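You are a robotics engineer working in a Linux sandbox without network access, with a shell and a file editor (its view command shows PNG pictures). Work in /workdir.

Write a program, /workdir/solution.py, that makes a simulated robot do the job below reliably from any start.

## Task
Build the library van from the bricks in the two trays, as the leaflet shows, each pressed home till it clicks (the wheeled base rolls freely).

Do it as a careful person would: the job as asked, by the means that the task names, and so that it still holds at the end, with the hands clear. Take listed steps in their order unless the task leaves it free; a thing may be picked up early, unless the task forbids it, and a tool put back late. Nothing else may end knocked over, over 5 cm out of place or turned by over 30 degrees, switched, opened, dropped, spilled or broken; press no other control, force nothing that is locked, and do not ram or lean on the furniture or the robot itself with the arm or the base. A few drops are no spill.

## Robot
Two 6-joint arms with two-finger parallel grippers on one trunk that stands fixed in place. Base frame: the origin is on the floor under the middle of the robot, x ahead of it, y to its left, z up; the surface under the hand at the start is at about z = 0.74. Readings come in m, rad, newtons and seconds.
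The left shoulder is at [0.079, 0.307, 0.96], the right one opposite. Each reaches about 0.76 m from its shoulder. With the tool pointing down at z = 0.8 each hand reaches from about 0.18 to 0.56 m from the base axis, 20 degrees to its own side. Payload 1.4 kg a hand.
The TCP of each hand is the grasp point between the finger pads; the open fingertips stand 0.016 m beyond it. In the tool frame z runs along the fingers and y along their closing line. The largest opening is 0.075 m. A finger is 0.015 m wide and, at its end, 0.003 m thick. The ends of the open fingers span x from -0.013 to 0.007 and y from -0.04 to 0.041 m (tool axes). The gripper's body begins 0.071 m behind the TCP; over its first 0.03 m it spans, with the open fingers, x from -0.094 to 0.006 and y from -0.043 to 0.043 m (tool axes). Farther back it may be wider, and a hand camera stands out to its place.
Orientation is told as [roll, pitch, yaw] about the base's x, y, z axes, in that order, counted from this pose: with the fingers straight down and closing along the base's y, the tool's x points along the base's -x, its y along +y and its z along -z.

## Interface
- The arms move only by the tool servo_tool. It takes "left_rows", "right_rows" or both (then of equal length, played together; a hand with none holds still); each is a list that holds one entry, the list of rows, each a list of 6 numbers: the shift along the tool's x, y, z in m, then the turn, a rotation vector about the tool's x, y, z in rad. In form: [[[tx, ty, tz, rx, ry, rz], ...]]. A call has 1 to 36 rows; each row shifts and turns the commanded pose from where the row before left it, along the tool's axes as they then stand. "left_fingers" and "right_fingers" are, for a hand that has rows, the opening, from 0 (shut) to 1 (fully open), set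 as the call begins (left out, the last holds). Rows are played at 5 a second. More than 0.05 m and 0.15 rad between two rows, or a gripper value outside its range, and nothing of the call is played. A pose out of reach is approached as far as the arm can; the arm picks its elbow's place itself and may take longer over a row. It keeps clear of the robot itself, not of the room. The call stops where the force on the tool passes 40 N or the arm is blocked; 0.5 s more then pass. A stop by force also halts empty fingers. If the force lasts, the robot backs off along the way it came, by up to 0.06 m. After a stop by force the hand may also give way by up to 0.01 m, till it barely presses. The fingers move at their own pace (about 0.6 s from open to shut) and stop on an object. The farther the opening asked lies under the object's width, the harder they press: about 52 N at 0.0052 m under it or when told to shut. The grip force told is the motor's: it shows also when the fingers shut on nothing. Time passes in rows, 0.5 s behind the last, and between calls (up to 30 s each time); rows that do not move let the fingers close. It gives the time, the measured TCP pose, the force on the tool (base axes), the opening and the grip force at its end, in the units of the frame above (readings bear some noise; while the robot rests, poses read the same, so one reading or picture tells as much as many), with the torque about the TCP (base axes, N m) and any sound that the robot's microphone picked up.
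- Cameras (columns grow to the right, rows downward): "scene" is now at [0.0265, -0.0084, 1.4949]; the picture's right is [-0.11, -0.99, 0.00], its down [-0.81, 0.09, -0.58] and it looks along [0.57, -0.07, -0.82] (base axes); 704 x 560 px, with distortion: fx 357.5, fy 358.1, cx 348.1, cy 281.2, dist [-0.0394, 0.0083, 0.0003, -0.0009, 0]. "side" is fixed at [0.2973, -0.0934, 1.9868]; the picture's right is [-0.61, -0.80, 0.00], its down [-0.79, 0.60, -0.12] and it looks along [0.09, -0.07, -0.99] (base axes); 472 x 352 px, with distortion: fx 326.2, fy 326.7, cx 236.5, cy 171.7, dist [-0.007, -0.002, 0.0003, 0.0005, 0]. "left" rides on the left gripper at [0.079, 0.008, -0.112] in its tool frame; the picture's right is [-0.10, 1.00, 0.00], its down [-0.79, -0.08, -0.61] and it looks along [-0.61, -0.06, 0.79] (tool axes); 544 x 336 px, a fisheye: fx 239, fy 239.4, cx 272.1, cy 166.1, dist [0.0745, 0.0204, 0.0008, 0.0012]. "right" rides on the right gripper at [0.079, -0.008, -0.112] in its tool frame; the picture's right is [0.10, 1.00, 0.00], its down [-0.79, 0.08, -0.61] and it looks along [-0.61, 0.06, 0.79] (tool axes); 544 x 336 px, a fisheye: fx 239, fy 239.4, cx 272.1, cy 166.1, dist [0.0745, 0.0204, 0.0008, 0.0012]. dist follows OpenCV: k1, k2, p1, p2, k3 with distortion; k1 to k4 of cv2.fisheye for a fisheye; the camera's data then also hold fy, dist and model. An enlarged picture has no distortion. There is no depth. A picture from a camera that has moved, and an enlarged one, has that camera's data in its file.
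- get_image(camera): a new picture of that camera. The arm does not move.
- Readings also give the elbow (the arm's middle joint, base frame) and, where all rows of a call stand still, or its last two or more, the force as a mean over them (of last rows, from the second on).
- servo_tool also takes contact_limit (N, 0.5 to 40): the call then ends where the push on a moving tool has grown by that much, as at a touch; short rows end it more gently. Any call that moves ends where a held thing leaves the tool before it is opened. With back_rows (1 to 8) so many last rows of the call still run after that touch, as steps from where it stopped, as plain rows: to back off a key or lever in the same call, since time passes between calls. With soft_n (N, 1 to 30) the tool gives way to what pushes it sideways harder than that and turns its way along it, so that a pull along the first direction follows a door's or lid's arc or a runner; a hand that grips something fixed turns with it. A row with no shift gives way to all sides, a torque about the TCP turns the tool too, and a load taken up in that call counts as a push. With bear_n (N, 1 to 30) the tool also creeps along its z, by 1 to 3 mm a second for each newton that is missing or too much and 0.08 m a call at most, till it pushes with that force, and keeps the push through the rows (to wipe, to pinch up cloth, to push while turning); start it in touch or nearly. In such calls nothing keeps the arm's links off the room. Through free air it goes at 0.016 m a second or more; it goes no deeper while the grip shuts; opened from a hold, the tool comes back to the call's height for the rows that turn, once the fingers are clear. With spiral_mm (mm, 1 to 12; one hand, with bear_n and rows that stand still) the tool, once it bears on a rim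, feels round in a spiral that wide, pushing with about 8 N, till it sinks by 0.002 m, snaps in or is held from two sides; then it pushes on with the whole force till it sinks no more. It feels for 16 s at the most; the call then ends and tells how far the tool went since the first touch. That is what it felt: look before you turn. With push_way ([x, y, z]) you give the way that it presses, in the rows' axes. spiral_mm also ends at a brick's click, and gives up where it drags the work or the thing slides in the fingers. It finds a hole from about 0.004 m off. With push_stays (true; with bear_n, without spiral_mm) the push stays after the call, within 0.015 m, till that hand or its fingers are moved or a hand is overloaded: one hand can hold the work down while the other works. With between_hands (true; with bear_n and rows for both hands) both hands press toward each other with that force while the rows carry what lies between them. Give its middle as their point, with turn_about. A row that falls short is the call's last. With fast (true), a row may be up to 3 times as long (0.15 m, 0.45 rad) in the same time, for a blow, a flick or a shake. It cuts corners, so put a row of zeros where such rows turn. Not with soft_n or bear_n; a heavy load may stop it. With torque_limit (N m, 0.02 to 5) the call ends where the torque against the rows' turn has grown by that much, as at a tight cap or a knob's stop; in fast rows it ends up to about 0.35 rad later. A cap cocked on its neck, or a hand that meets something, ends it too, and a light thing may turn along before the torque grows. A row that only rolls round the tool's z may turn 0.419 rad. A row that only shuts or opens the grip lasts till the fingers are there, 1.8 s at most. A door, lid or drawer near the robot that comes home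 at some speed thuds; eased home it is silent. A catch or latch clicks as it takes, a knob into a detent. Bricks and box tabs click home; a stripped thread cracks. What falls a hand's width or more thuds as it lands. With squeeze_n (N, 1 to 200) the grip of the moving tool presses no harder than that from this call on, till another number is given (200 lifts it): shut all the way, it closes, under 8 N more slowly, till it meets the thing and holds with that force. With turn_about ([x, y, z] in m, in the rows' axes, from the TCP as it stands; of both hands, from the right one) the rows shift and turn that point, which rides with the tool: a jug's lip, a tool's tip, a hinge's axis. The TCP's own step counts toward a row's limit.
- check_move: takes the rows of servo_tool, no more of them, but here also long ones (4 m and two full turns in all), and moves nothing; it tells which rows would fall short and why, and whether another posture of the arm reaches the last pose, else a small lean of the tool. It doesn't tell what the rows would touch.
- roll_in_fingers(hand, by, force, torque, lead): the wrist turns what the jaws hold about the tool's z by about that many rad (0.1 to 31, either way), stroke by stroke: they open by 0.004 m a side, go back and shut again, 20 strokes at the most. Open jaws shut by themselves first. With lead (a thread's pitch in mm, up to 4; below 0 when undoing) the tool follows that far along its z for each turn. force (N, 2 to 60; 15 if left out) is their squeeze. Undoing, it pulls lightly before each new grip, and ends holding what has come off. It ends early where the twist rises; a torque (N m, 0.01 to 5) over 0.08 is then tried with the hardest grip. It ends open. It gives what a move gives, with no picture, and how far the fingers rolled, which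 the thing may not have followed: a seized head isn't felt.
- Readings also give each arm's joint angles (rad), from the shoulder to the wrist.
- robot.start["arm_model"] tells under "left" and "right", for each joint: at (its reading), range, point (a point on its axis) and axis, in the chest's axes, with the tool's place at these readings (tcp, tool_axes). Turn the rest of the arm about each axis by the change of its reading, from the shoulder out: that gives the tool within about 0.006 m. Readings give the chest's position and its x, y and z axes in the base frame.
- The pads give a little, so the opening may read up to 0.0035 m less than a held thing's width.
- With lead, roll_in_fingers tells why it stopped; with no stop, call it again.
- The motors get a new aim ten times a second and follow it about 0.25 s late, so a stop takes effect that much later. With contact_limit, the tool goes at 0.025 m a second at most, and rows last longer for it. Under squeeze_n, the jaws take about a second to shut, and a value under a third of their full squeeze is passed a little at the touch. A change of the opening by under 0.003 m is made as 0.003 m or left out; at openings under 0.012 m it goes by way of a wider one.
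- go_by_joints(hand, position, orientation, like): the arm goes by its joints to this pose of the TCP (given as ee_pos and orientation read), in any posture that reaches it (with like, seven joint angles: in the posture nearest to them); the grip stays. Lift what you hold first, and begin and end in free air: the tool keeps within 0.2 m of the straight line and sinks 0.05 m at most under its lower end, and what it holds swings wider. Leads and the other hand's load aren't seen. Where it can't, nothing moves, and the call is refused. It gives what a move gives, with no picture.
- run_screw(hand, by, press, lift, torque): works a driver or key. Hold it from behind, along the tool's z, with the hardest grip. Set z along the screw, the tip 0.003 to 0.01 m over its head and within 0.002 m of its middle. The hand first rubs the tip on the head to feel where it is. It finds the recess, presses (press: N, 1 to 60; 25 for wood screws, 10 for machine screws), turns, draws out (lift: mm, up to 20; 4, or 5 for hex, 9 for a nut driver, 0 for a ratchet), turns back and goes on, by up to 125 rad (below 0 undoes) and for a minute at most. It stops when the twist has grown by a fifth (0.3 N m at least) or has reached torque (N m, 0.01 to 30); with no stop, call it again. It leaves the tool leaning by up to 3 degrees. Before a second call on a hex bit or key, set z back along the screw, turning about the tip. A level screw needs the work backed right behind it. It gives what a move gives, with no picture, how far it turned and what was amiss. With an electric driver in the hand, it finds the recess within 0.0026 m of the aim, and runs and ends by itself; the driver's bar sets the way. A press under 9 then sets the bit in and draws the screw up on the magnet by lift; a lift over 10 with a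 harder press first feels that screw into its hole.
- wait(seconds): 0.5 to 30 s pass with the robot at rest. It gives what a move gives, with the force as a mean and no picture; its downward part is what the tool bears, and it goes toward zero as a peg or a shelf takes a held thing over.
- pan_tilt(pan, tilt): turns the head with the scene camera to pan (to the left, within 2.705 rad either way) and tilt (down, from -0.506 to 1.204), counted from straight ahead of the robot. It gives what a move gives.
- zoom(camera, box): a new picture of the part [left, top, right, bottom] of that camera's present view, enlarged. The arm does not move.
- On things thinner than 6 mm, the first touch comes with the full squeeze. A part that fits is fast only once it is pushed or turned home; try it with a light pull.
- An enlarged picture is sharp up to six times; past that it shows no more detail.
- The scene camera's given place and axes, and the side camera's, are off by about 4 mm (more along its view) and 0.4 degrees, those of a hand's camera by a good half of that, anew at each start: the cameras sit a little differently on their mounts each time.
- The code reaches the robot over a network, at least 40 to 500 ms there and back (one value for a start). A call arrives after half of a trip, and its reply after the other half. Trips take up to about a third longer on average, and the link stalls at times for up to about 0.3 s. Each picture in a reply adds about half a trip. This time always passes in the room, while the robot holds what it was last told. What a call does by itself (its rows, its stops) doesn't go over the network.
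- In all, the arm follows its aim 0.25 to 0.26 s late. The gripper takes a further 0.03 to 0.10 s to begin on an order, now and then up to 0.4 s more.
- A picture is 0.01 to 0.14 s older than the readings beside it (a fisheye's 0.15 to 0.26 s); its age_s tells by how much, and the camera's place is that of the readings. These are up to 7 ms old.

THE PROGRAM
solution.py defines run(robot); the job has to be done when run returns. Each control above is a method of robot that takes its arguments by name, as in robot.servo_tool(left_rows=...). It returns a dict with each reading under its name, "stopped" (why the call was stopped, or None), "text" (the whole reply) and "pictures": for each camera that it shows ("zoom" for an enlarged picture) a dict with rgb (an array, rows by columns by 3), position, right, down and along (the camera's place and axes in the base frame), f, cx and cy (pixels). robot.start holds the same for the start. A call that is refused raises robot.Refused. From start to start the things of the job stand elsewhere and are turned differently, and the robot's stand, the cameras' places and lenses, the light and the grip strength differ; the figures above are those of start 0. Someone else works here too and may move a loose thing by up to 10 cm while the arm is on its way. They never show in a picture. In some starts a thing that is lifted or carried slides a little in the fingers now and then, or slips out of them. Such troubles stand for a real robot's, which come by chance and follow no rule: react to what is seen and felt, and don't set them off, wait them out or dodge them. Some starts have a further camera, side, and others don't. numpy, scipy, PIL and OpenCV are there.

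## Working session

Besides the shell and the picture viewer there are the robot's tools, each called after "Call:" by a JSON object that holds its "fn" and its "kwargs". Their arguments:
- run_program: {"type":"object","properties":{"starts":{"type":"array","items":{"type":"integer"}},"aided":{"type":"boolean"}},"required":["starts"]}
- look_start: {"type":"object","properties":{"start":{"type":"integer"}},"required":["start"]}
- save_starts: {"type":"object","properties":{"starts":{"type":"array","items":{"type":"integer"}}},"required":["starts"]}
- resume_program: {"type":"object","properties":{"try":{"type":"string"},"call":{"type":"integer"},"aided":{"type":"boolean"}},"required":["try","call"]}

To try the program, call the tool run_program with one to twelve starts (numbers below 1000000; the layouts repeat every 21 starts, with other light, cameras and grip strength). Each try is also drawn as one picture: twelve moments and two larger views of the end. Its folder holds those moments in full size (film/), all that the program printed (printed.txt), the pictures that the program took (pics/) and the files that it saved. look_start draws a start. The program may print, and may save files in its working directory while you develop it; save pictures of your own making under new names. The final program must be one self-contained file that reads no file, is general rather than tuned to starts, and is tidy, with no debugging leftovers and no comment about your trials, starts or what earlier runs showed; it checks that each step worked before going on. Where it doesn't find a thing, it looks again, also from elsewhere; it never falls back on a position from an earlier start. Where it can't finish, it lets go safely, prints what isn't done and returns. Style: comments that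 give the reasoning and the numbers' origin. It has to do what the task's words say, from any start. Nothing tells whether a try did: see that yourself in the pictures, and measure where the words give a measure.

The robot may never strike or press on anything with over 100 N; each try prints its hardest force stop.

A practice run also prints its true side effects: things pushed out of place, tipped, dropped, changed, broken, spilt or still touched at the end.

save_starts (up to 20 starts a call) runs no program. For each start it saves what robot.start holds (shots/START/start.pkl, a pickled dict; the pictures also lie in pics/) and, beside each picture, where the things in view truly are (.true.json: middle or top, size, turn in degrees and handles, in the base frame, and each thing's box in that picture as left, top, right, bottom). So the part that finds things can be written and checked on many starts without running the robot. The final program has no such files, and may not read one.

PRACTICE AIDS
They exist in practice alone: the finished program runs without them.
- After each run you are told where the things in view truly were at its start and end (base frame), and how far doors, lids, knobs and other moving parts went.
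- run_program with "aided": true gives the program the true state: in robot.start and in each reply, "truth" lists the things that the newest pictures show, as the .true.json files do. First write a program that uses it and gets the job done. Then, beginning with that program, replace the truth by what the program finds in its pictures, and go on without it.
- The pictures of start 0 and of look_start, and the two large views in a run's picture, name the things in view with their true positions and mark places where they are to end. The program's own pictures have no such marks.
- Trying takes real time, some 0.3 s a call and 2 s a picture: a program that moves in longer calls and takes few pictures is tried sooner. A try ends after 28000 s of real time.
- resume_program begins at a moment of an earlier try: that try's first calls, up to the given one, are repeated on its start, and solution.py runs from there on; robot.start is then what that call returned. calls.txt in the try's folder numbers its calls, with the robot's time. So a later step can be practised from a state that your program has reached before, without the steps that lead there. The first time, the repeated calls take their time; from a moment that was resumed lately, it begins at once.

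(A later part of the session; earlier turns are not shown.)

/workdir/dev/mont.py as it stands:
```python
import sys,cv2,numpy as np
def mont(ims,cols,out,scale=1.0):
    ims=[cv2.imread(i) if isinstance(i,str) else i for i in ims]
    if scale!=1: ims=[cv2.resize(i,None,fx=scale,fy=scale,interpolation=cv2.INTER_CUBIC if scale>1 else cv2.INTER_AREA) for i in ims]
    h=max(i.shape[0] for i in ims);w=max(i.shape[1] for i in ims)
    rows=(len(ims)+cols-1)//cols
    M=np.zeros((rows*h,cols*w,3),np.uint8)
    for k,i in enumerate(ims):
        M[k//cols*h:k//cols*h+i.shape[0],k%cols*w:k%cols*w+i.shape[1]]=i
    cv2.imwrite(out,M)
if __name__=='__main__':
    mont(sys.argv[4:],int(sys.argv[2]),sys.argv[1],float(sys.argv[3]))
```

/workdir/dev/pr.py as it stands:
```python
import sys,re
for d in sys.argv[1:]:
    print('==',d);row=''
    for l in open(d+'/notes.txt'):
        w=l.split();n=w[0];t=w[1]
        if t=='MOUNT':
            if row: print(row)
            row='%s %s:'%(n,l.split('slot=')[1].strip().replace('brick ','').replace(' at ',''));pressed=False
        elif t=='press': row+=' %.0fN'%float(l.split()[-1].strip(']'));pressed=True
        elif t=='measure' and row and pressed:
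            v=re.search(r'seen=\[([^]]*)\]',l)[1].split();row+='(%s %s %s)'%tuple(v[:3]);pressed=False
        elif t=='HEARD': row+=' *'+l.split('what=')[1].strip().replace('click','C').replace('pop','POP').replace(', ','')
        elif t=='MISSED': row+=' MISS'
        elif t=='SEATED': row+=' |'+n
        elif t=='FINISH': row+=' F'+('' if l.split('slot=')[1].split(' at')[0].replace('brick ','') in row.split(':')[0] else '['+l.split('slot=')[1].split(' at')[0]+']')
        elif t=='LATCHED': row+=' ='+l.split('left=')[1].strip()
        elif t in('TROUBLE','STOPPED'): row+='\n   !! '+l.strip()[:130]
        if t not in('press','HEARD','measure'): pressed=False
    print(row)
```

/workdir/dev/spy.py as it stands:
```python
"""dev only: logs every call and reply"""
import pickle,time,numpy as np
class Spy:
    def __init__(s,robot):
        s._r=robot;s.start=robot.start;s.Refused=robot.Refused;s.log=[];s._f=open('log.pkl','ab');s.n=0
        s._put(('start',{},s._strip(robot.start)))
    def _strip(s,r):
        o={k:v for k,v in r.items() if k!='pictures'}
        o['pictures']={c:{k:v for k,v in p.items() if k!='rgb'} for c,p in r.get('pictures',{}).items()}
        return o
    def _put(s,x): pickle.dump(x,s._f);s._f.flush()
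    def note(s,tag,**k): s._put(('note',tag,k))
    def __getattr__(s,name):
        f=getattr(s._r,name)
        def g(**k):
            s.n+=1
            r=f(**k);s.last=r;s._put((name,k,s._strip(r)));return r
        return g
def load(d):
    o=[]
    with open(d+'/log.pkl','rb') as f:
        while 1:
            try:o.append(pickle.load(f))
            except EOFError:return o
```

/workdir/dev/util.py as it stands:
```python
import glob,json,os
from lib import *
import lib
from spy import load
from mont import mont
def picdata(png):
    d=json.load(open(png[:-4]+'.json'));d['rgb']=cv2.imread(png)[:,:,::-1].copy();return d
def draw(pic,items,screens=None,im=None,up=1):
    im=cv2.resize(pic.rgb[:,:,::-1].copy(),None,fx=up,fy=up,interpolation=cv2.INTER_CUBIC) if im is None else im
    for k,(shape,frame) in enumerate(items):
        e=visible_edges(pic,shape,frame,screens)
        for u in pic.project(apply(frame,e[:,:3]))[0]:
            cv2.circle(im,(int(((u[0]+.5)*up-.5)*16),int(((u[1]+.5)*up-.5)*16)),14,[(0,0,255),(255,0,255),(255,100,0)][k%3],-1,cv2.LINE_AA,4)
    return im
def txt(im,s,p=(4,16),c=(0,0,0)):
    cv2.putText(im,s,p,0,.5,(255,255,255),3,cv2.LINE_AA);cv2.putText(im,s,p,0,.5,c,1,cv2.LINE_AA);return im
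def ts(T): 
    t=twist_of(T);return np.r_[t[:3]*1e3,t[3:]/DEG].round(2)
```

```bash
cd /workdir; grep -nE "TROUBLE|STOPPED|PULL|STUCK|SURVEY|SEARCH|pop" runs/029_start44/notes.txt | cut -c1-140 | head -8; grep -vE "travel| above | at grip|land at" runs/029_start44/notes.txt | awk '$1>=52 && $1<=106' | cut -c1-190
```

```text
2:12 SURVEY missing=[] lying=[]
92:106 STOPPED why=stopped in row 6 (left hand): the force on the tool passed its limit at 40 N (the readings are from after the stop); the 
93:106 TROUBLE what=the left arm was stopped: stopped in row 6 (left hand): the force on the tool passed its limit at 40 N (the readings are
98:110 STOPPED why=stopped in row 9 (left hand): the force on the tool passed its limit at 44 N (the readings are from after the stop); the 
99:110 TROUBLE what=the left arm was stopped: stopped in row 9 (left hand): the force on the tool passed its limit at 44 N (the readings are
103:112 HEARD what=pop
104:112 STOPPED why=stopped in row 4 (left hand): the force on the tool passed its limit at 40 N (the readings are from after the stop); the
105:112 TROUBLE what=the left arm was stopped: stopped in row 4 (left hand): the force on the tool passed its limit at 40 N (the readings ar
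53 locate hand=left part=black base score=0.366 miss=[1.6 -0.9 -0.2 -0.5 0.1 -0.4]
53 ck real=123 cpu=17 mounted=0
53 PICK hand=right part=teal brick 2x4 cost=0 reach=0.319
56 locate hand=right part=teal brick 2x4 score=0.662 miss=[-5.1 -14.2 -0.7 -3.6 1.1 1.1]
58 locate hand=right part=teal brick 2x4 score=0.675 miss=[0.6 -1.1 0.0 -0.2 -0.2 -0.2]
60 locate hand=right part=teal brick 2x4 score=0.627 miss=[-0.1 0.8 -0.4 0.2 0.1 0.0]
62   shut miss=[0.8 -0.2 0.2 0.1 -0.0 0.1] force=[-0.2 1 0.5] opening=0.0627
64 hold score=0.584 miss=[0.4 -0.2 0.1 -0.2 -0.2 0.3] opening=0.0627 hold=[-1.7 -0.0 24.0 -127.3 -127.3 0.0]
64 PUT hand=right part=teal brick 2x4 at=[427.0 0.0 740.0 -0.0 -0.0 -135.0]
67 hold score=0.475 miss=[-0.1 0.0 0.0 -0.0 0.3 -0.2] opening=0.0627 hold=[-1.9 0.4 24.0 127.4 126.8 -0.1]
68   down miss=[0.8 0.1 -2.4 -0.0 0.2 0.0] force=[-2.7 -2.9 1.5]
71 locate hand=right part=teal brick 2x4 score=0.545 miss=[-0.6 -2.2 0.5 -1.8 0.6 0.1]
71 ck real=159 cpu=18 mounted=0
71 PICK hand=left part=teal brick 2x4 cost=0.15 reach=0.475
74 locate hand=left part=teal brick 2x4 score=0.54 miss=[-3.1 5.3 -1.0 -0.5 -0.1 -2.0]
76 locate hand=left part=teal brick 2x4 score=0.482 miss=[0.7 -0.2 0.1 -0.0 -0.0 -0.1]
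78 locate hand=left part=teal brick 2x4 score=0.486 miss=[-0.2 -0.1 -0.4 -0.0 -0.1 0.0]
80 locate hand=left part=teal brick 2x4 score=0.484 miss=[-0.0 0.1 0.1 0.0 -0.0 -0.0]
82 locate hand=left part=teal brick 2x4 score=0.485 miss=[-0.6 0.3 -0.2 0.1 0.0 0.1]
84   shut miss=[2.0 -0.4 0.1 -0.0 0.1 -0.3] force=[-1.4 2 -0.1] opening=0.0307
86 hold score=0.387 miss=[0.1 0.0 0.1 0.1 -0.1 -0.0] opening=0.0307 hold=[-2.9 0.0 24.1 0.0 179.9 -0.0]
86 MOUNT slot=teal brick 2x4 at (-2, -1)
89 hold score=0.422 miss=[0.1 0.1 0.1 0.1 -0.1 0.0] opening=0.0307 hold=[-3.0 0.0 24.0 179.9 0.1 0.3]
90 locate hand=left part=black base score=0.384 miss=[1.1 -1.8 0.0 -0.2 -0.7 -0.3]
92 measure seen=[1.2 7.0 19.9 1.8 -0.8 -1.6] scores=[0.414 0.407] van=[-2.3 0.6 0.9 0.0 0.5 0.4] force=[0.5 -0.3 0.7]
94 measure seen=[1.2 7.6 8.0 2.1 -0.7 -1.6] scores=[0.421 0.405] van=[-0.3 0.3 -0.0 -0.1 -0.0 0.0] force=[-1 1.2 -0.2]
96 measure seen=[-1.1 0.3 7.1 0.3 0.2 0.1] scores=[0.434 0.434] van=[0.2 -0.2 -0.0 -0.1 -0.1 -0.0] force=[-1.4 0.8 0.4]
98 measure seen=[-1.1 1.4 7.1 0.5 0.1 0.1] scores=[0.42 0.41] van=[-0.4 -0.1 -0.0 -0.0 0.1 0.0] force=[0.2 0.3 -0.1]
100 measure seen=[-0.2 -0.7 7.3 0.1 -0.1 0.0] scores=[0.432 0.444] van=[0.3 0.5 -0.0 0.1 -0.1 0.1] force=[-0.1 -0.8 -0.5]
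102 measure seen=[-0.8 2.7 7.4 0.8 -0.0 0.0] scores=[0.419 0.434] van=[-0.4 -0.5 -0.1 -0.1 0.1 -0.0] force=[-0.5 0.5 -0.1]
104 measure seen=[-0.7 1.8 7.3 0.5 -0.0 0.0] scores=[0.422 0.407] van=[-0.0 0.1 0.1 0.0 0.0 0.0] force=[-1.9 0.6 -0.9]
106 HEARD what=click
106 STOPPED why=stopped in row 6 (left hand): the force on the tool passed its limit at 40 N (the readings are from after the stop); the commanded pose is now the measured one
106 TROUBLE what=the left arm was stopped: stopped in row 6 (left hand): the force on the tool passed its limit at 40 N (the readings are from after the stop); the commanded pose is now the 
106 ck real=229 cpu=22 mounted=0
```

```bash
cd /workdir; python - <<'EOF'
import sys;sys.path.insert(0,'dev')
from util import *
L=load('runs/029_start44')
for n in (103,105,106,107):
    r=L[n][2];print(n,L[n][0],len(L[n][1].get('left_rows',[[]])[0]),r['left_ee_pos'],r['left_contact_force'],r['left_joint angles'],r.get('heard'))
print(L[106][2]['text'][:900])
print(np.array(L[106][1]['left_rows'][0])*1e3)
EOF
grep SITE runs/029_*/notes.txt | cut -c1-120; for d in runs/029_*; do echo $d $(grep "  press" $d/notes.txt | sed 's/.*n=//; s/force=\[[^ ]* [^ ]* //; s/\]//' | awk '$1>=24{printf "%s>%d ",$1,$2}'); done
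```

```text
103 servo_tool 10 [0.3568, 0.0986, 0.803] [-1.9, 0.6, -0.9] [0.452, 0.546, 0.0, 1.878, 0.717, 1.522, 1.37] None
105 servo_tool 8 [0.3551, 0.0998, 0.7981] [-3.0, 1.9, 2.5] [0.452, 0.56, 0.0, 1.878, 0.716, 1.52, 1.37] None
106 servo_tool 8 [0.3552, 0.0995, 0.7944] [-0.9, 0.3, 4.6] [0.452, 0.574, 0.0, 1.871, 0.716, 1.522, 1.37] click
107 servo_tool 8 [0.3533, 0.1016, 0.8191] [0.6, 0.0, -1.2] [0.45, 0.529, 0.0, 1.829, 0.824, 1.524, 1.368] None
time: 224.1
left_ee_pos: [0.3552, 0.0995, 0.7944]
left_orientation: [0.011, 0.052, 0.918]
left_contact_force: [-0.9, 0.3, 4.6]
left_mean force: [-1.21, 1.46, 26.38]
left_torque: [-0.07, -0.4, 0.06]
left_grip_width: 0.0307
left_grasp_force: 54.1
left_joint angles: [0.452, 0.574, 0.0, 1.871, 0.716, 1.522, 1.37]
left_elbow: [0.2071, 0.2279, 1.182]
right_ee_pos: [0.2955, -0.4303, 1.0545]
right_orientation: [0.007, -0.326, -0.51]
right_contact_force: [0.6, -0.3, 0.5]
right_mean force: [0.33, 0.67, 0.21]
right_torque: [0.0, 0.01, 0.03]
right_grip_width: 0.0746
right_grasp_force: 0.0
right_joint angles: [-0.51, -0.105, 0.0, 1.62, 1.299, 1.564, 0.0]
right_elbow: [0.0529, -0.2959, 1.223]
left joints allow a turn about the tool's z of: [3.491, -0.524]
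chest position: [-0.0001, -0.0001, 0.96]
chest axes: [[1.0, 0.0, 0.0001], [0.0, 1.0, 0.0], [-0.0001, 0.0, 1.0]]
head pan, tilt: [0.0, 1.0]
heard: cl
[[ -3.319  10.026  13.728 -41.647 -19.877  -1.505]
 [ -2.959  10.038  13.633 -41.664 -19.882  -0.481]
 [ -2.606  10.046  13.527 -41.653 -19.892   0.544]
 [ -2.259  10.051  13.41  -41.614 -19.908   1.567]
 [  0.      0.      0.      0.      0.      0.   ]
 [  0.      0.      0.      0.      0.      0.   ]
 [  0.      0.      0.      0.      0.      0.   ]
 [  0.      0.      0.      0.      0.      0.   ]]
runs/029_start27/notes.txt:14 SITE hand=left site=[390.0 120.0 740.0 0.0 0.0 61.4] reach=0.376
runs/029_start29/notes.txt:14 SITE hand=left site=[450.0 70.0 740.0 0.0 0.0 59.5] reach=0.453
runs/029_start42/notes.txt:14 SITE hand=right site=[390.0 -160.0 740.0 0.0 0.0 113.0] reach=0.358
runs/029_start44/notes.txt:14 SITE hand=left site=[350.0 70.0 740.0 0.0 0.0 51.6] reach=0.37
runs/029_start52/notes.txt:14 SITE hand=left site=[400.0 120.0 740.0 0.0 0.0 62.1] reach=0.385
runs/029_start53/notes.txt:14 SITE hand=right site=[340.0 -160.0 740.0 0.0 0.0 116.6] reach=0.313
runs/029_start54/notes.txt:14 SITE hand=right site=[400.0 -130.0 740.0 0.0 0.0 116.6] reach=0.38
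runs/029_start56/notes.txt:14 SITE hand=right site=[390.0 -160.0 740.0 0.0 0.0 113.0] reach=0.358
runs/029_start58/notes.txt:14 SITE hand=right site=[390.0 -180.0 740.0 0.0 0.0 110.0] reach=0.351
runs/029_start61/notes.txt:14 SITE hand=right site=[390.0 -160.0 740.0 0.0 0.0 113.0] reach=0.358
runs/029_start27 27>26 27>27 27>26 27>26
runs/029_start29 27>24 27>28 27>30 30>30 33>33 27>28 30>32 33>32 27>27 30>30 33>31 27>29 30>30 33>32 27>29 30>30 33>32 27>27 30>29 33>33 27>26 27>27 27>28 27>27
runs/029_start42 27>27 27>29 27>30 27>27 27>26 27>27 27>25
runs/029_start44
runs/029_start52 27>25 27>27 27>28 27>26 27>26 27>26
runs/029_start53 27>25 27>26 27>24 27>26 27>25 27>24
runs/029_start54 27>26 27>27 27>28 27>26 27>26 27>26
runs/029_start56 27>28 27>28 27>28 27>27 27>26 27>28 24>1
runs/029_start58 27>25 27>25 27>25 27>27 27>26 27>25
runs/029_start61 27>27 27>29 27>26 27>27 27>27 27>26 33>32 33>32 27>26 33>29
```

```bash
cd /workdir; python dev/pr.py runs/029_start{27,29,52,54,56,58,61} | cut -c1-230 | grep -E "==|!!|MISS|POP|=[1-9]|F.*F" 
```

```text
== runs/029_start27
467 green 1x2(-2.5, 0): 8N(0.4 -0.1 2.3) 15N(0.4 -0.2 2.4) 21N(0.4 -0.1 2.1) MISS 10N(0.7 0.2 2.3) 14N(0.7 0.3 2.2) 21N(0.7 0.3 2.2) MISS 11N(0.6 -0.1 2.3) 15N(0.6 -0.1 2.2) 21N(0.6 -0.1 2.2) MISS 10N(0.6 -0.4 2.3) 15N(0.6 -0.4 2.
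890 orange 1x2(-0.5, 0): 12N(-0.8 -0.7 3.1) 16N(-0.8 -0.6 3.3) MISS *C 9N(0.0 -1.0 -1.2) |930 =0
   !! 1127 TROUBLE what=the white window 1x4 lies otherwise than was thought
   !! 1146 TROUBLE what=the white window 1x4 lies otherwise than was thought
   !! 1155 TROUBLE what=the fingers missed the white window 1x4
   !! 1169 TROUBLE what=the white window 1x4 lies otherwise than was thought
   !! 1209 TROUBLE what=the white window 1x4 does not sit in the fingers as it should
   !! 1210 TROUBLE what=there is no room to set the white window 1x4 down
   !! 1211 TROUBLE what=there is no room to set the white window 1x4 down
   !! 1212 TROUBLE what=there is no room to set the white window 1x4 down
   !! 1213 TROUBLE what=there is no room to set the white window 1x4 down
== runs/029_start29
179 teal 2x4(-2, 1): 28N(1.4 3.7 -0.2) |243 F 30N 31N 34N F
   !! 269 TROUBLE what=the black base is not where it was F 29N 32N 33N F 27N 30N 32N F 30N 31N 32N F 29N 31N 32N F 27N 30N 33N =1
505 red 1x2(-2.5, 0): 14N(1.7 -0.1 7.9) MISS 14N(2.2 -0.1 7.9) MISS 12N(1.7 0.0 7.8) MISS 12N(1.1 -0.1 7.8) MISS 12N(1.0 0.1 8.0) MISS 12N(1.3 0.1 8.1) MISS 12N(2.7 0.2 8.2) MISS 12N(1.7 -0.1 7.8) MISS 12N(2.2 0.3 7.9) MISS 11N(1.
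   !! 817 TROUBLE what=the red brick 1x2 does not find its studs
853 red 1x2(-2.5, 0): 12N(1.5 -0.1 7.9) MISS 12N(2.0 -0.1 8.0) MISS 12N(1.2 0.2 8.0) MISS 12N(3.0 0.2 8.0) MISS 11N(1.4 0.1 7.8) MISS 11N(2.9 -0.2 8.0) MISS 12N(0.9 -0.0 7.8) MISS 13N(4.0 0.3 8.0) MISS 15N(0.9 -0.3 7.7) MISS
   !! 1153 TROUBLE what=the red brick 1x2 does not find its studs
1189 red 1x2(-2.5, 0): 13N(1.6 0.0 7.9) MISS 13N(2.1 0.1 8.0) MISS 13N(1.6 0.1 8.3) MISS 13N(1.3 0.1 8.4) MISS 14N(2.1 0.3 7.8) MISS 12N(2.6 -0.2 7.7) MISS 10N(1.6 -0.2 7.9) MISS 12N(1.2 -0.4 8.0) MISS 13N(0.8 0.4 8.0) MISS 12N(2.
   !! 1447 TROUBLE what=the red brick 1x2 does not find its studs
1474 red 1x2(-2.5, 0): 12N(1.9 -0.1 7.8) MISS 13N(1.5 0.2 7.8) MISS 13N(1.3 -0.2 7.9) MISS 12N(2.4 -0.3 8.0) MISS 12N(1.2 -0.3 7.9) MISS 11N(2.0 0.1 7.9) MISS
   !! 1732 TROUBLE what=the red brick 1x2 does not find its studs
1761 red 1x2(-2.5, 0): 12N(1.7 -0.1 7.9) MISS 13N(1.6 -0.2 8.0) MISS 12N(2.0 -0.3 8.0) MISS 15N(1.2 -0.2 8.1) MISS 14N(2.4 0.0 8.0) MISS 13N(1.1 -0.0 8.1) MISS 13N(2.3 -0.1 8.1) MISS 13N(1.5 -0.3 8.3) MISS 12N(1.6 0.2 8.0) MISS 12
   !! 2038 TROUBLE what=the red brick 1x2 does not find its studs
2073 red 1x2(-2.5, 0): 13N(1.6 0.0 8.1) MISS 12N(1.7 -0.1 8.0) MISS 13N(2.1 -0.1 8.0) MISS 11N(1.7 -0.2 7.9) MISS 13N(2.1 -0.4 8.0) MISS 12N(0.9 -0.3 8.1) MISS 12N(1.2 -0.5 8.1) MISS 11N(1.1 0.1 8.0) MISS
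   !! 2289 TROUBLE what=the red brick 1x2 or the van is not where it was
== runs/029_start52
   !! 247 TROUBLE what=the teal slope 2x4 has to be taken in another way
   !! 272 TROUBLE what=the teal slope 2x4 lies otherwise than was thought
   !! 318 TROUBLE what=the teal slope 2x4 lies otherwise than was thought
560 green 1x2(-2.5, 0): 12N(0.0 -0.1 3.3) MISS 9N(0.1 0.8 -0.7) |609 F *C 12N =0
904 white window 1x4(-3.5, 0): *C 15N(0.1 0.5 -0.9) |935 *POP F *C -0N =0
   !! 963 TROUBLE what=the white window 1x4 lies otherwise than was thought
   !! 968 STOPPED why=stopped in row 7 (left hand): the force on the tool passed its limit at 46 N (the readings are from after the stop
   !! 968 TROUBLE what=the left arm was stopped: stopped in row 7 (left hand): the force on the tool passed its limit at 46 N (the readi
   !! 980 TROUBLE what=the van is not to be seen
   !! 989 TROUBLE what=the van is not to be seen
   !! 998 TROUBLE what=the van is not to be seen
   !! 1007 TROUBLE what=the van is not to be seen
   !! 1016 TROUBLE what=the van is not to be seen
== runs/029_start54
432 green 1x2(-2.5, 0): 12N(-0.0 -0.0 3.2) 14N(-0.0 -0.0 3.2) 20N(-0.0 -0.0 3.2) MISS 10N(-0.0 -0.0 3.2) 15N(-0.1 -0.0 3.1) 20N(-0.1 -0.0 3.2) MISS 12N(0.5 0.1 3.2) 15N(0.5 0.1 3.2) 20N(0.5 0.1 3.2) MISS *C 10N(-0.7 0.1 -1.0) |524
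== runs/029_start56
771 white window 1x4(-3.5, 0): 15N(-0.0 0.6 -0.3) |794 F *C -0N *POPPOPPOP F[white window 1x2]
   !! 813 TROUBLE what=the black base is not where it was F *POP 18N *CPOPPOPPOPPOP 2N 1N F[white window 1x2]
   !! 841 TROUBLE what=the black base is not where it was F *POP
   !! 880 TROUBLE what=the black base is not where it was *POP F
   !! 914 TROUBLE what=the black base is not where it was F
   !! 948 TROUBLE what=the black base is not where it was *C *POP
   !! 965 STOPPED why=stopped in row 6 (right hand): the force on the tool passed its limit at 48 N (the readings are from after the sto
   !! 965 TROUBLE what=the right arm was stopped: stopped in row 6 (right hand): the force on the tool passed its limit at 48 N (the rea *C
   !! 988 TROUBLE what=the right hand does not get to the black base
== runs/029_start58
   !! 91 TROUBLE what=the teal brick 2x4 is not where it was
   !! 367 TROUBLE what=the red brick 1x2 has to be taken in another way
   !! 918 TROUBLE what=the black base is not where it was
1314 orange round 1x1(1.5, -0.5): 7N(0.0 0.5 2.3) 10N(0.0 0.5 2.4) 15N(0.0 0.5 2.3) MISS 6N(0.0 0.5 2.3) 10N(0.0 0.5 2.3) 14N(0.0 0.5 2.3) MISS 7N(-0.4 0.2 2.3) 10N(-0.4 0.1 2.4) 14N(-0.4 0.1 2.3) MISS 7N(0.5 0.8 2.3) 9N(0.5 0.8 2
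== runs/029_start61
310 red 1x2(-2.5, 0): 11N(0.3 -0.1 3.6) MISS *C 10N(-0.1 0.7 -0.7) |347 =0
725 white window 1x2(1, -1.5): *POPC 10N(0.4 -0.2 -0.6) |748 F 10N 24N 32N F 13N 24N 33N F[orange brick 1x2] *C 10N =0
   !! 1180 TROUBLE what=the black base is not where it was
1268 orange round 1x1(1.5, -0.5): 8N(0.2 0.0 2.7) 11N(0.2 -0.0 2.8) 15N(0.2 0.0 2.8) MISS 8N(0.2 0.1 2.8) 12N(0.1 0.1 2.8) 15N(0.1 0.1 2.8) MISS 9N(-0.1 0.5 2.8) 10N(-0.1 0.4 2.8) 15N(-0.1 0.5 2.7) MISS *C 6N(1.0 0.1 -1.3) |1373 =
```

```bash
cd /workdir; grep -vE "travel| above | at grip|land at" runs/029_start52/notes.txt | awk '$1>=929 && $1<=952' | cut -c1-170; echo; grep -vE "travel| above | at grip|land at" runs/029_start56/notes.txt | awk '$1>=790 && $1<=810' | cut -c1-170; for d in runs/02[2-9]*; do python dev/pr.py $d 2>/dev/null| grep "1x4(-3.5" | sed "s|^|$d |"| cut -c1-170; done
python dev/mont.py dev/m1.png 4 0.5 $(ls runs/029_start52/fits/*.jpg | awk -F/ '{n=$4+0} n>=932&&n<=960' | head -4) $(ls runs/029_start56/fits/*.jpg | awk -F/ '{n=$4+0} n>=797&&n<=815' | tail -4)
```

```text
929 measure seen=[2.4 0.9 9.0 -0.1 -0.9 0.4] scores=[0.485 0.447] van=[-0.0 0.2 -0.0 0.0 -0.0 -0.0] force=[-2.5 1 -0.7]
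931 HEARD what=click
931   press n=15 force=[-1.6 1.2 15.2]
932 measure seen=[0.1 0.5 -0.9 0.4 0.3 -0.1] scores=[0.484 0.412] van=[1.9 -1.7 -0.9 -0.3 -1.0 0.5] force=[-1.6 1.2 15.2]
935 measure seen=[0.1 0.4 -0.8 -0.3 0.3 -0.2] scores=[0.489 0.408] van=[1.1 0.4 0.3 0.1 0.2 0.0] force=[-2.1 0.4 1.6]
935 SEATED spot=[0.218 0.198] view=[-0.00104 -1]
937 HEARD what=pop
938 locate hand=left part=black base score=0.453 miss=[-2.5 -2.0 -0.3 0.2 0.5 -0.3]
938 FINISH slot=white window 1x4 at (-3.5, 0) at=[0.0 0.0 58.7 127.3 -127.3 -0.0] opening=0.013
940 locate hand=left part=black base score=0.438 miss=[2.2 1.2 0.9 0.2 -0.2 -0.1]
940   over miss=[-2.03 -2.91 -23.1]
942 locate hand=left part=black base score=0.441 miss=[-1.2 -0.6 0.1 -0.1 0.0 -0.0]
942   over miss=[1.39 0.237 -7.84]
943 HEARD what=click
945   press n=15 force=[1.5 -0.6 -0.4]
948 LATCHED left=0
948 ck real=1891 cpu=123 mounted=13
948 PICK hand=right part=white window 1x4 cost=0 reach=0.417
951 locate hand=right part=white window 1x4 score=0.581 miss=[3.9 -3.9 1.0 -0.2 -0.0 1.6]

790   press n=15 force=[1 -0.7 15.3]
791 measure seen=[-0.0 0.6 -0.3 0.2 -0.7 0.1] scores=[0.519 0.484] van=[0.6 1.4 -1.3 0.3 -0.3 -0.1] force=[1 -0.7 15.3]
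794 measure seen=[0.0 0.5 -0.3 0.1 -0.7 0.1] scores=[0.522 0.483] van=[2.1 -0.5 1.1 -0.1 -0.4 0.0] force=[1.1 0.4 1.8]
794 SEATED spot=[0.185 0.451] view=[-0.00043 -1]
797 locate hand=right part=black base score=0.413 miss=[-0.1 -0.3 -0.1 -0.0 0.9 0.0]
797 FINISH slot=white window 1x4 at (-3.5, 0) at=[0.0 0.0 58.7 127.3 -127.3 -0.0] opening=0.013
799 locate hand=right part=black base score=0.409 miss=[0.2 0.1 0.1 0.0 -0.2 0.1]
799   over miss=[0.718 0.185 -22.5]
801 locate hand=right part=black base score=0.404 miss=[2.6 -1.5 1.6 -0.3 -0.0 0.2]
801   over miss=[-2.16 0.341 -8.93]
803 locate hand=right part=black base score=0.404 miss=[-2.8 1.5 -0.9 0.2 0.2 -0.3]
803   over miss=[2.88 1.65 -9.92]
805 locate hand=right part=black base score=0.406 miss=[2.7 -0.4 0.1 -0.0 -0.2 0.3]
805   over miss=[-2.29 -0.398 -8.69]
808 HEARD what=click
808   press n=15 force=[0.4 -0.5 -0.2]
809 HEARD what=pop, pop, pop
runs/025_start3 821 white window 1x4(-3.5, 0): 15N(0.1 0.4 0.1) |864 F *C 18N =0
runs/029_start27 1084 white window 1x4(-3.5, 0): 15N(0.1 0.6 -0.6) |1111 F *C 16N =0
runs/029_start42 747 white window 1x4(-3.5, 0): *C 16N(-0.0 0.6 -0.4) |768 =0
runs/029_start52 904 white window 1x4(-3.5, 0): *C 15N(0.1 0.5 -0.9) |935 *POP F *C -0N =0
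runs/029_start53 791 white window 1x4(-3.5, 0): *C 14N(-0.0 0.6 -0.9) |812 =0
runs/029_start54 758 white window 1x4(-3.5, 0): *C 14N(0.0 0.6 -0.8) |785 =0
runs/029_start56 771 white window 1x4(-3.5, 0): 15N(-0.0 0.6 -0.3) |794 F *C -0N *POPPOPPOP F[white window 1x2]
runs/029_start58 865 white window 1x4(-3.5, 0): 14N(-0.0 0.7 -0.8) |891 F *C 1N =0
runs/029_start61 801 white window 1x4(-3.5, 0): *C 15N(-0.0 0.8 -0.9) |847 =0
```

View /workdir/dev/m1.png

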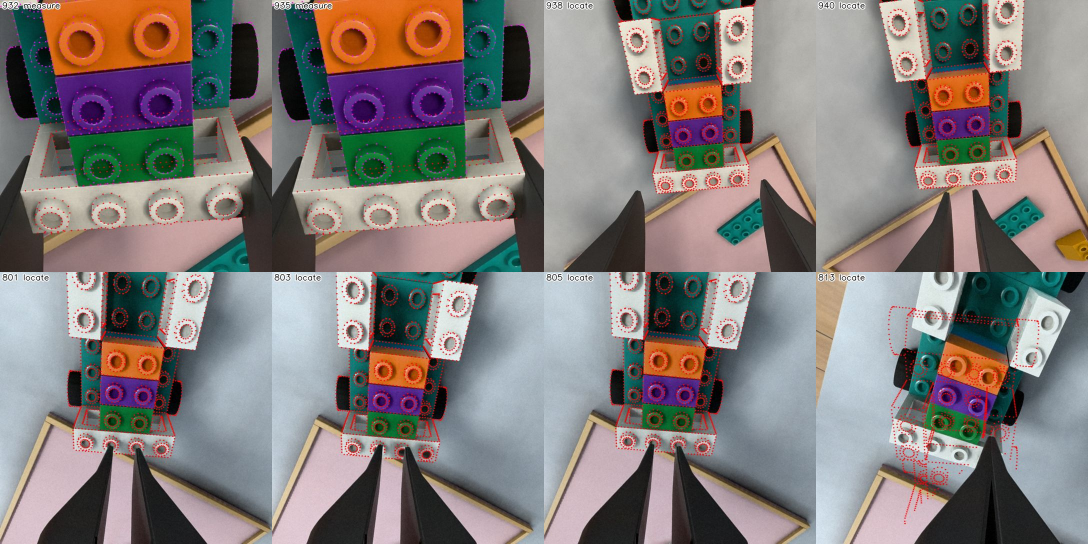

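```bash
cd /workdir && ls && wc -l src/*.py && ls dev && ls -d runs/* 2>/dev/null | tail -15; ls -d try* 2>/dev/null | tail
```

```text
dev
pics
runs
shots
solution.py
src
start0
    97 src/10_math.py
   282 src/20_shapes.py
    34 src/25_gripper.py
   193 src/30_vision.py
   383 src/35_survey.py
   221 src/40_arm.py
   153 src/45_hand.py
   131 src/50_plan.py
   231 src/60_work.py
   265 src/70_fetch.py
   342 src/80_mount.py
   166 src/90_run.py
  2498 total
__pycache__
a10.py
a11.py
a12.py
a13.py
a2.py
a3.py
a4.py
a5.py
a6.py
a7.py
a8.py
a9.py
b3.png
b5.png
bias.py
c1.pkl
c1.py
c2.py
c3.pkl
c3.py
c4.py
c5.py
c6.py
c7.py
dry.py
e1.py
e10.py
e11.py
e12.py
e13.py
e14.py
e15.py
e16.py
e17.py
e18.py
e19.py
e2.py
e20.py
e21.py
e22.py
e23.py
e3.py
e4.py
e5.py
e6.py
e7.py
e8.py
e9.py
ed.py
f1.py
f2.py
go.py
gox.py
h.py
kin0.py
lib.py
m1.png
m2.png
mont.py
p1.py
plot.py
pr.py
r9.py
s1.py
s2.py
s3.py
slides.py
spy.py
src_v1
src_v2
src_v3
surveys
t1.py
t10.py
t11.py
t12.py
t2.py
t3.py
t4.py
t5.py
t6.py
t7.py
t8.py
t9.py
util.py
x1.py
runs/028_start36
runs/028_start37
runs/028_start38
runs/028_start39
runs/028_start40
runs/029_start27
runs/029_start29
runs/029_start42
runs/029_start44
runs/029_start52
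runs/029_start53
runs/029_start54
runs/029_start56
runs/029_start58
runs/029_start61
```

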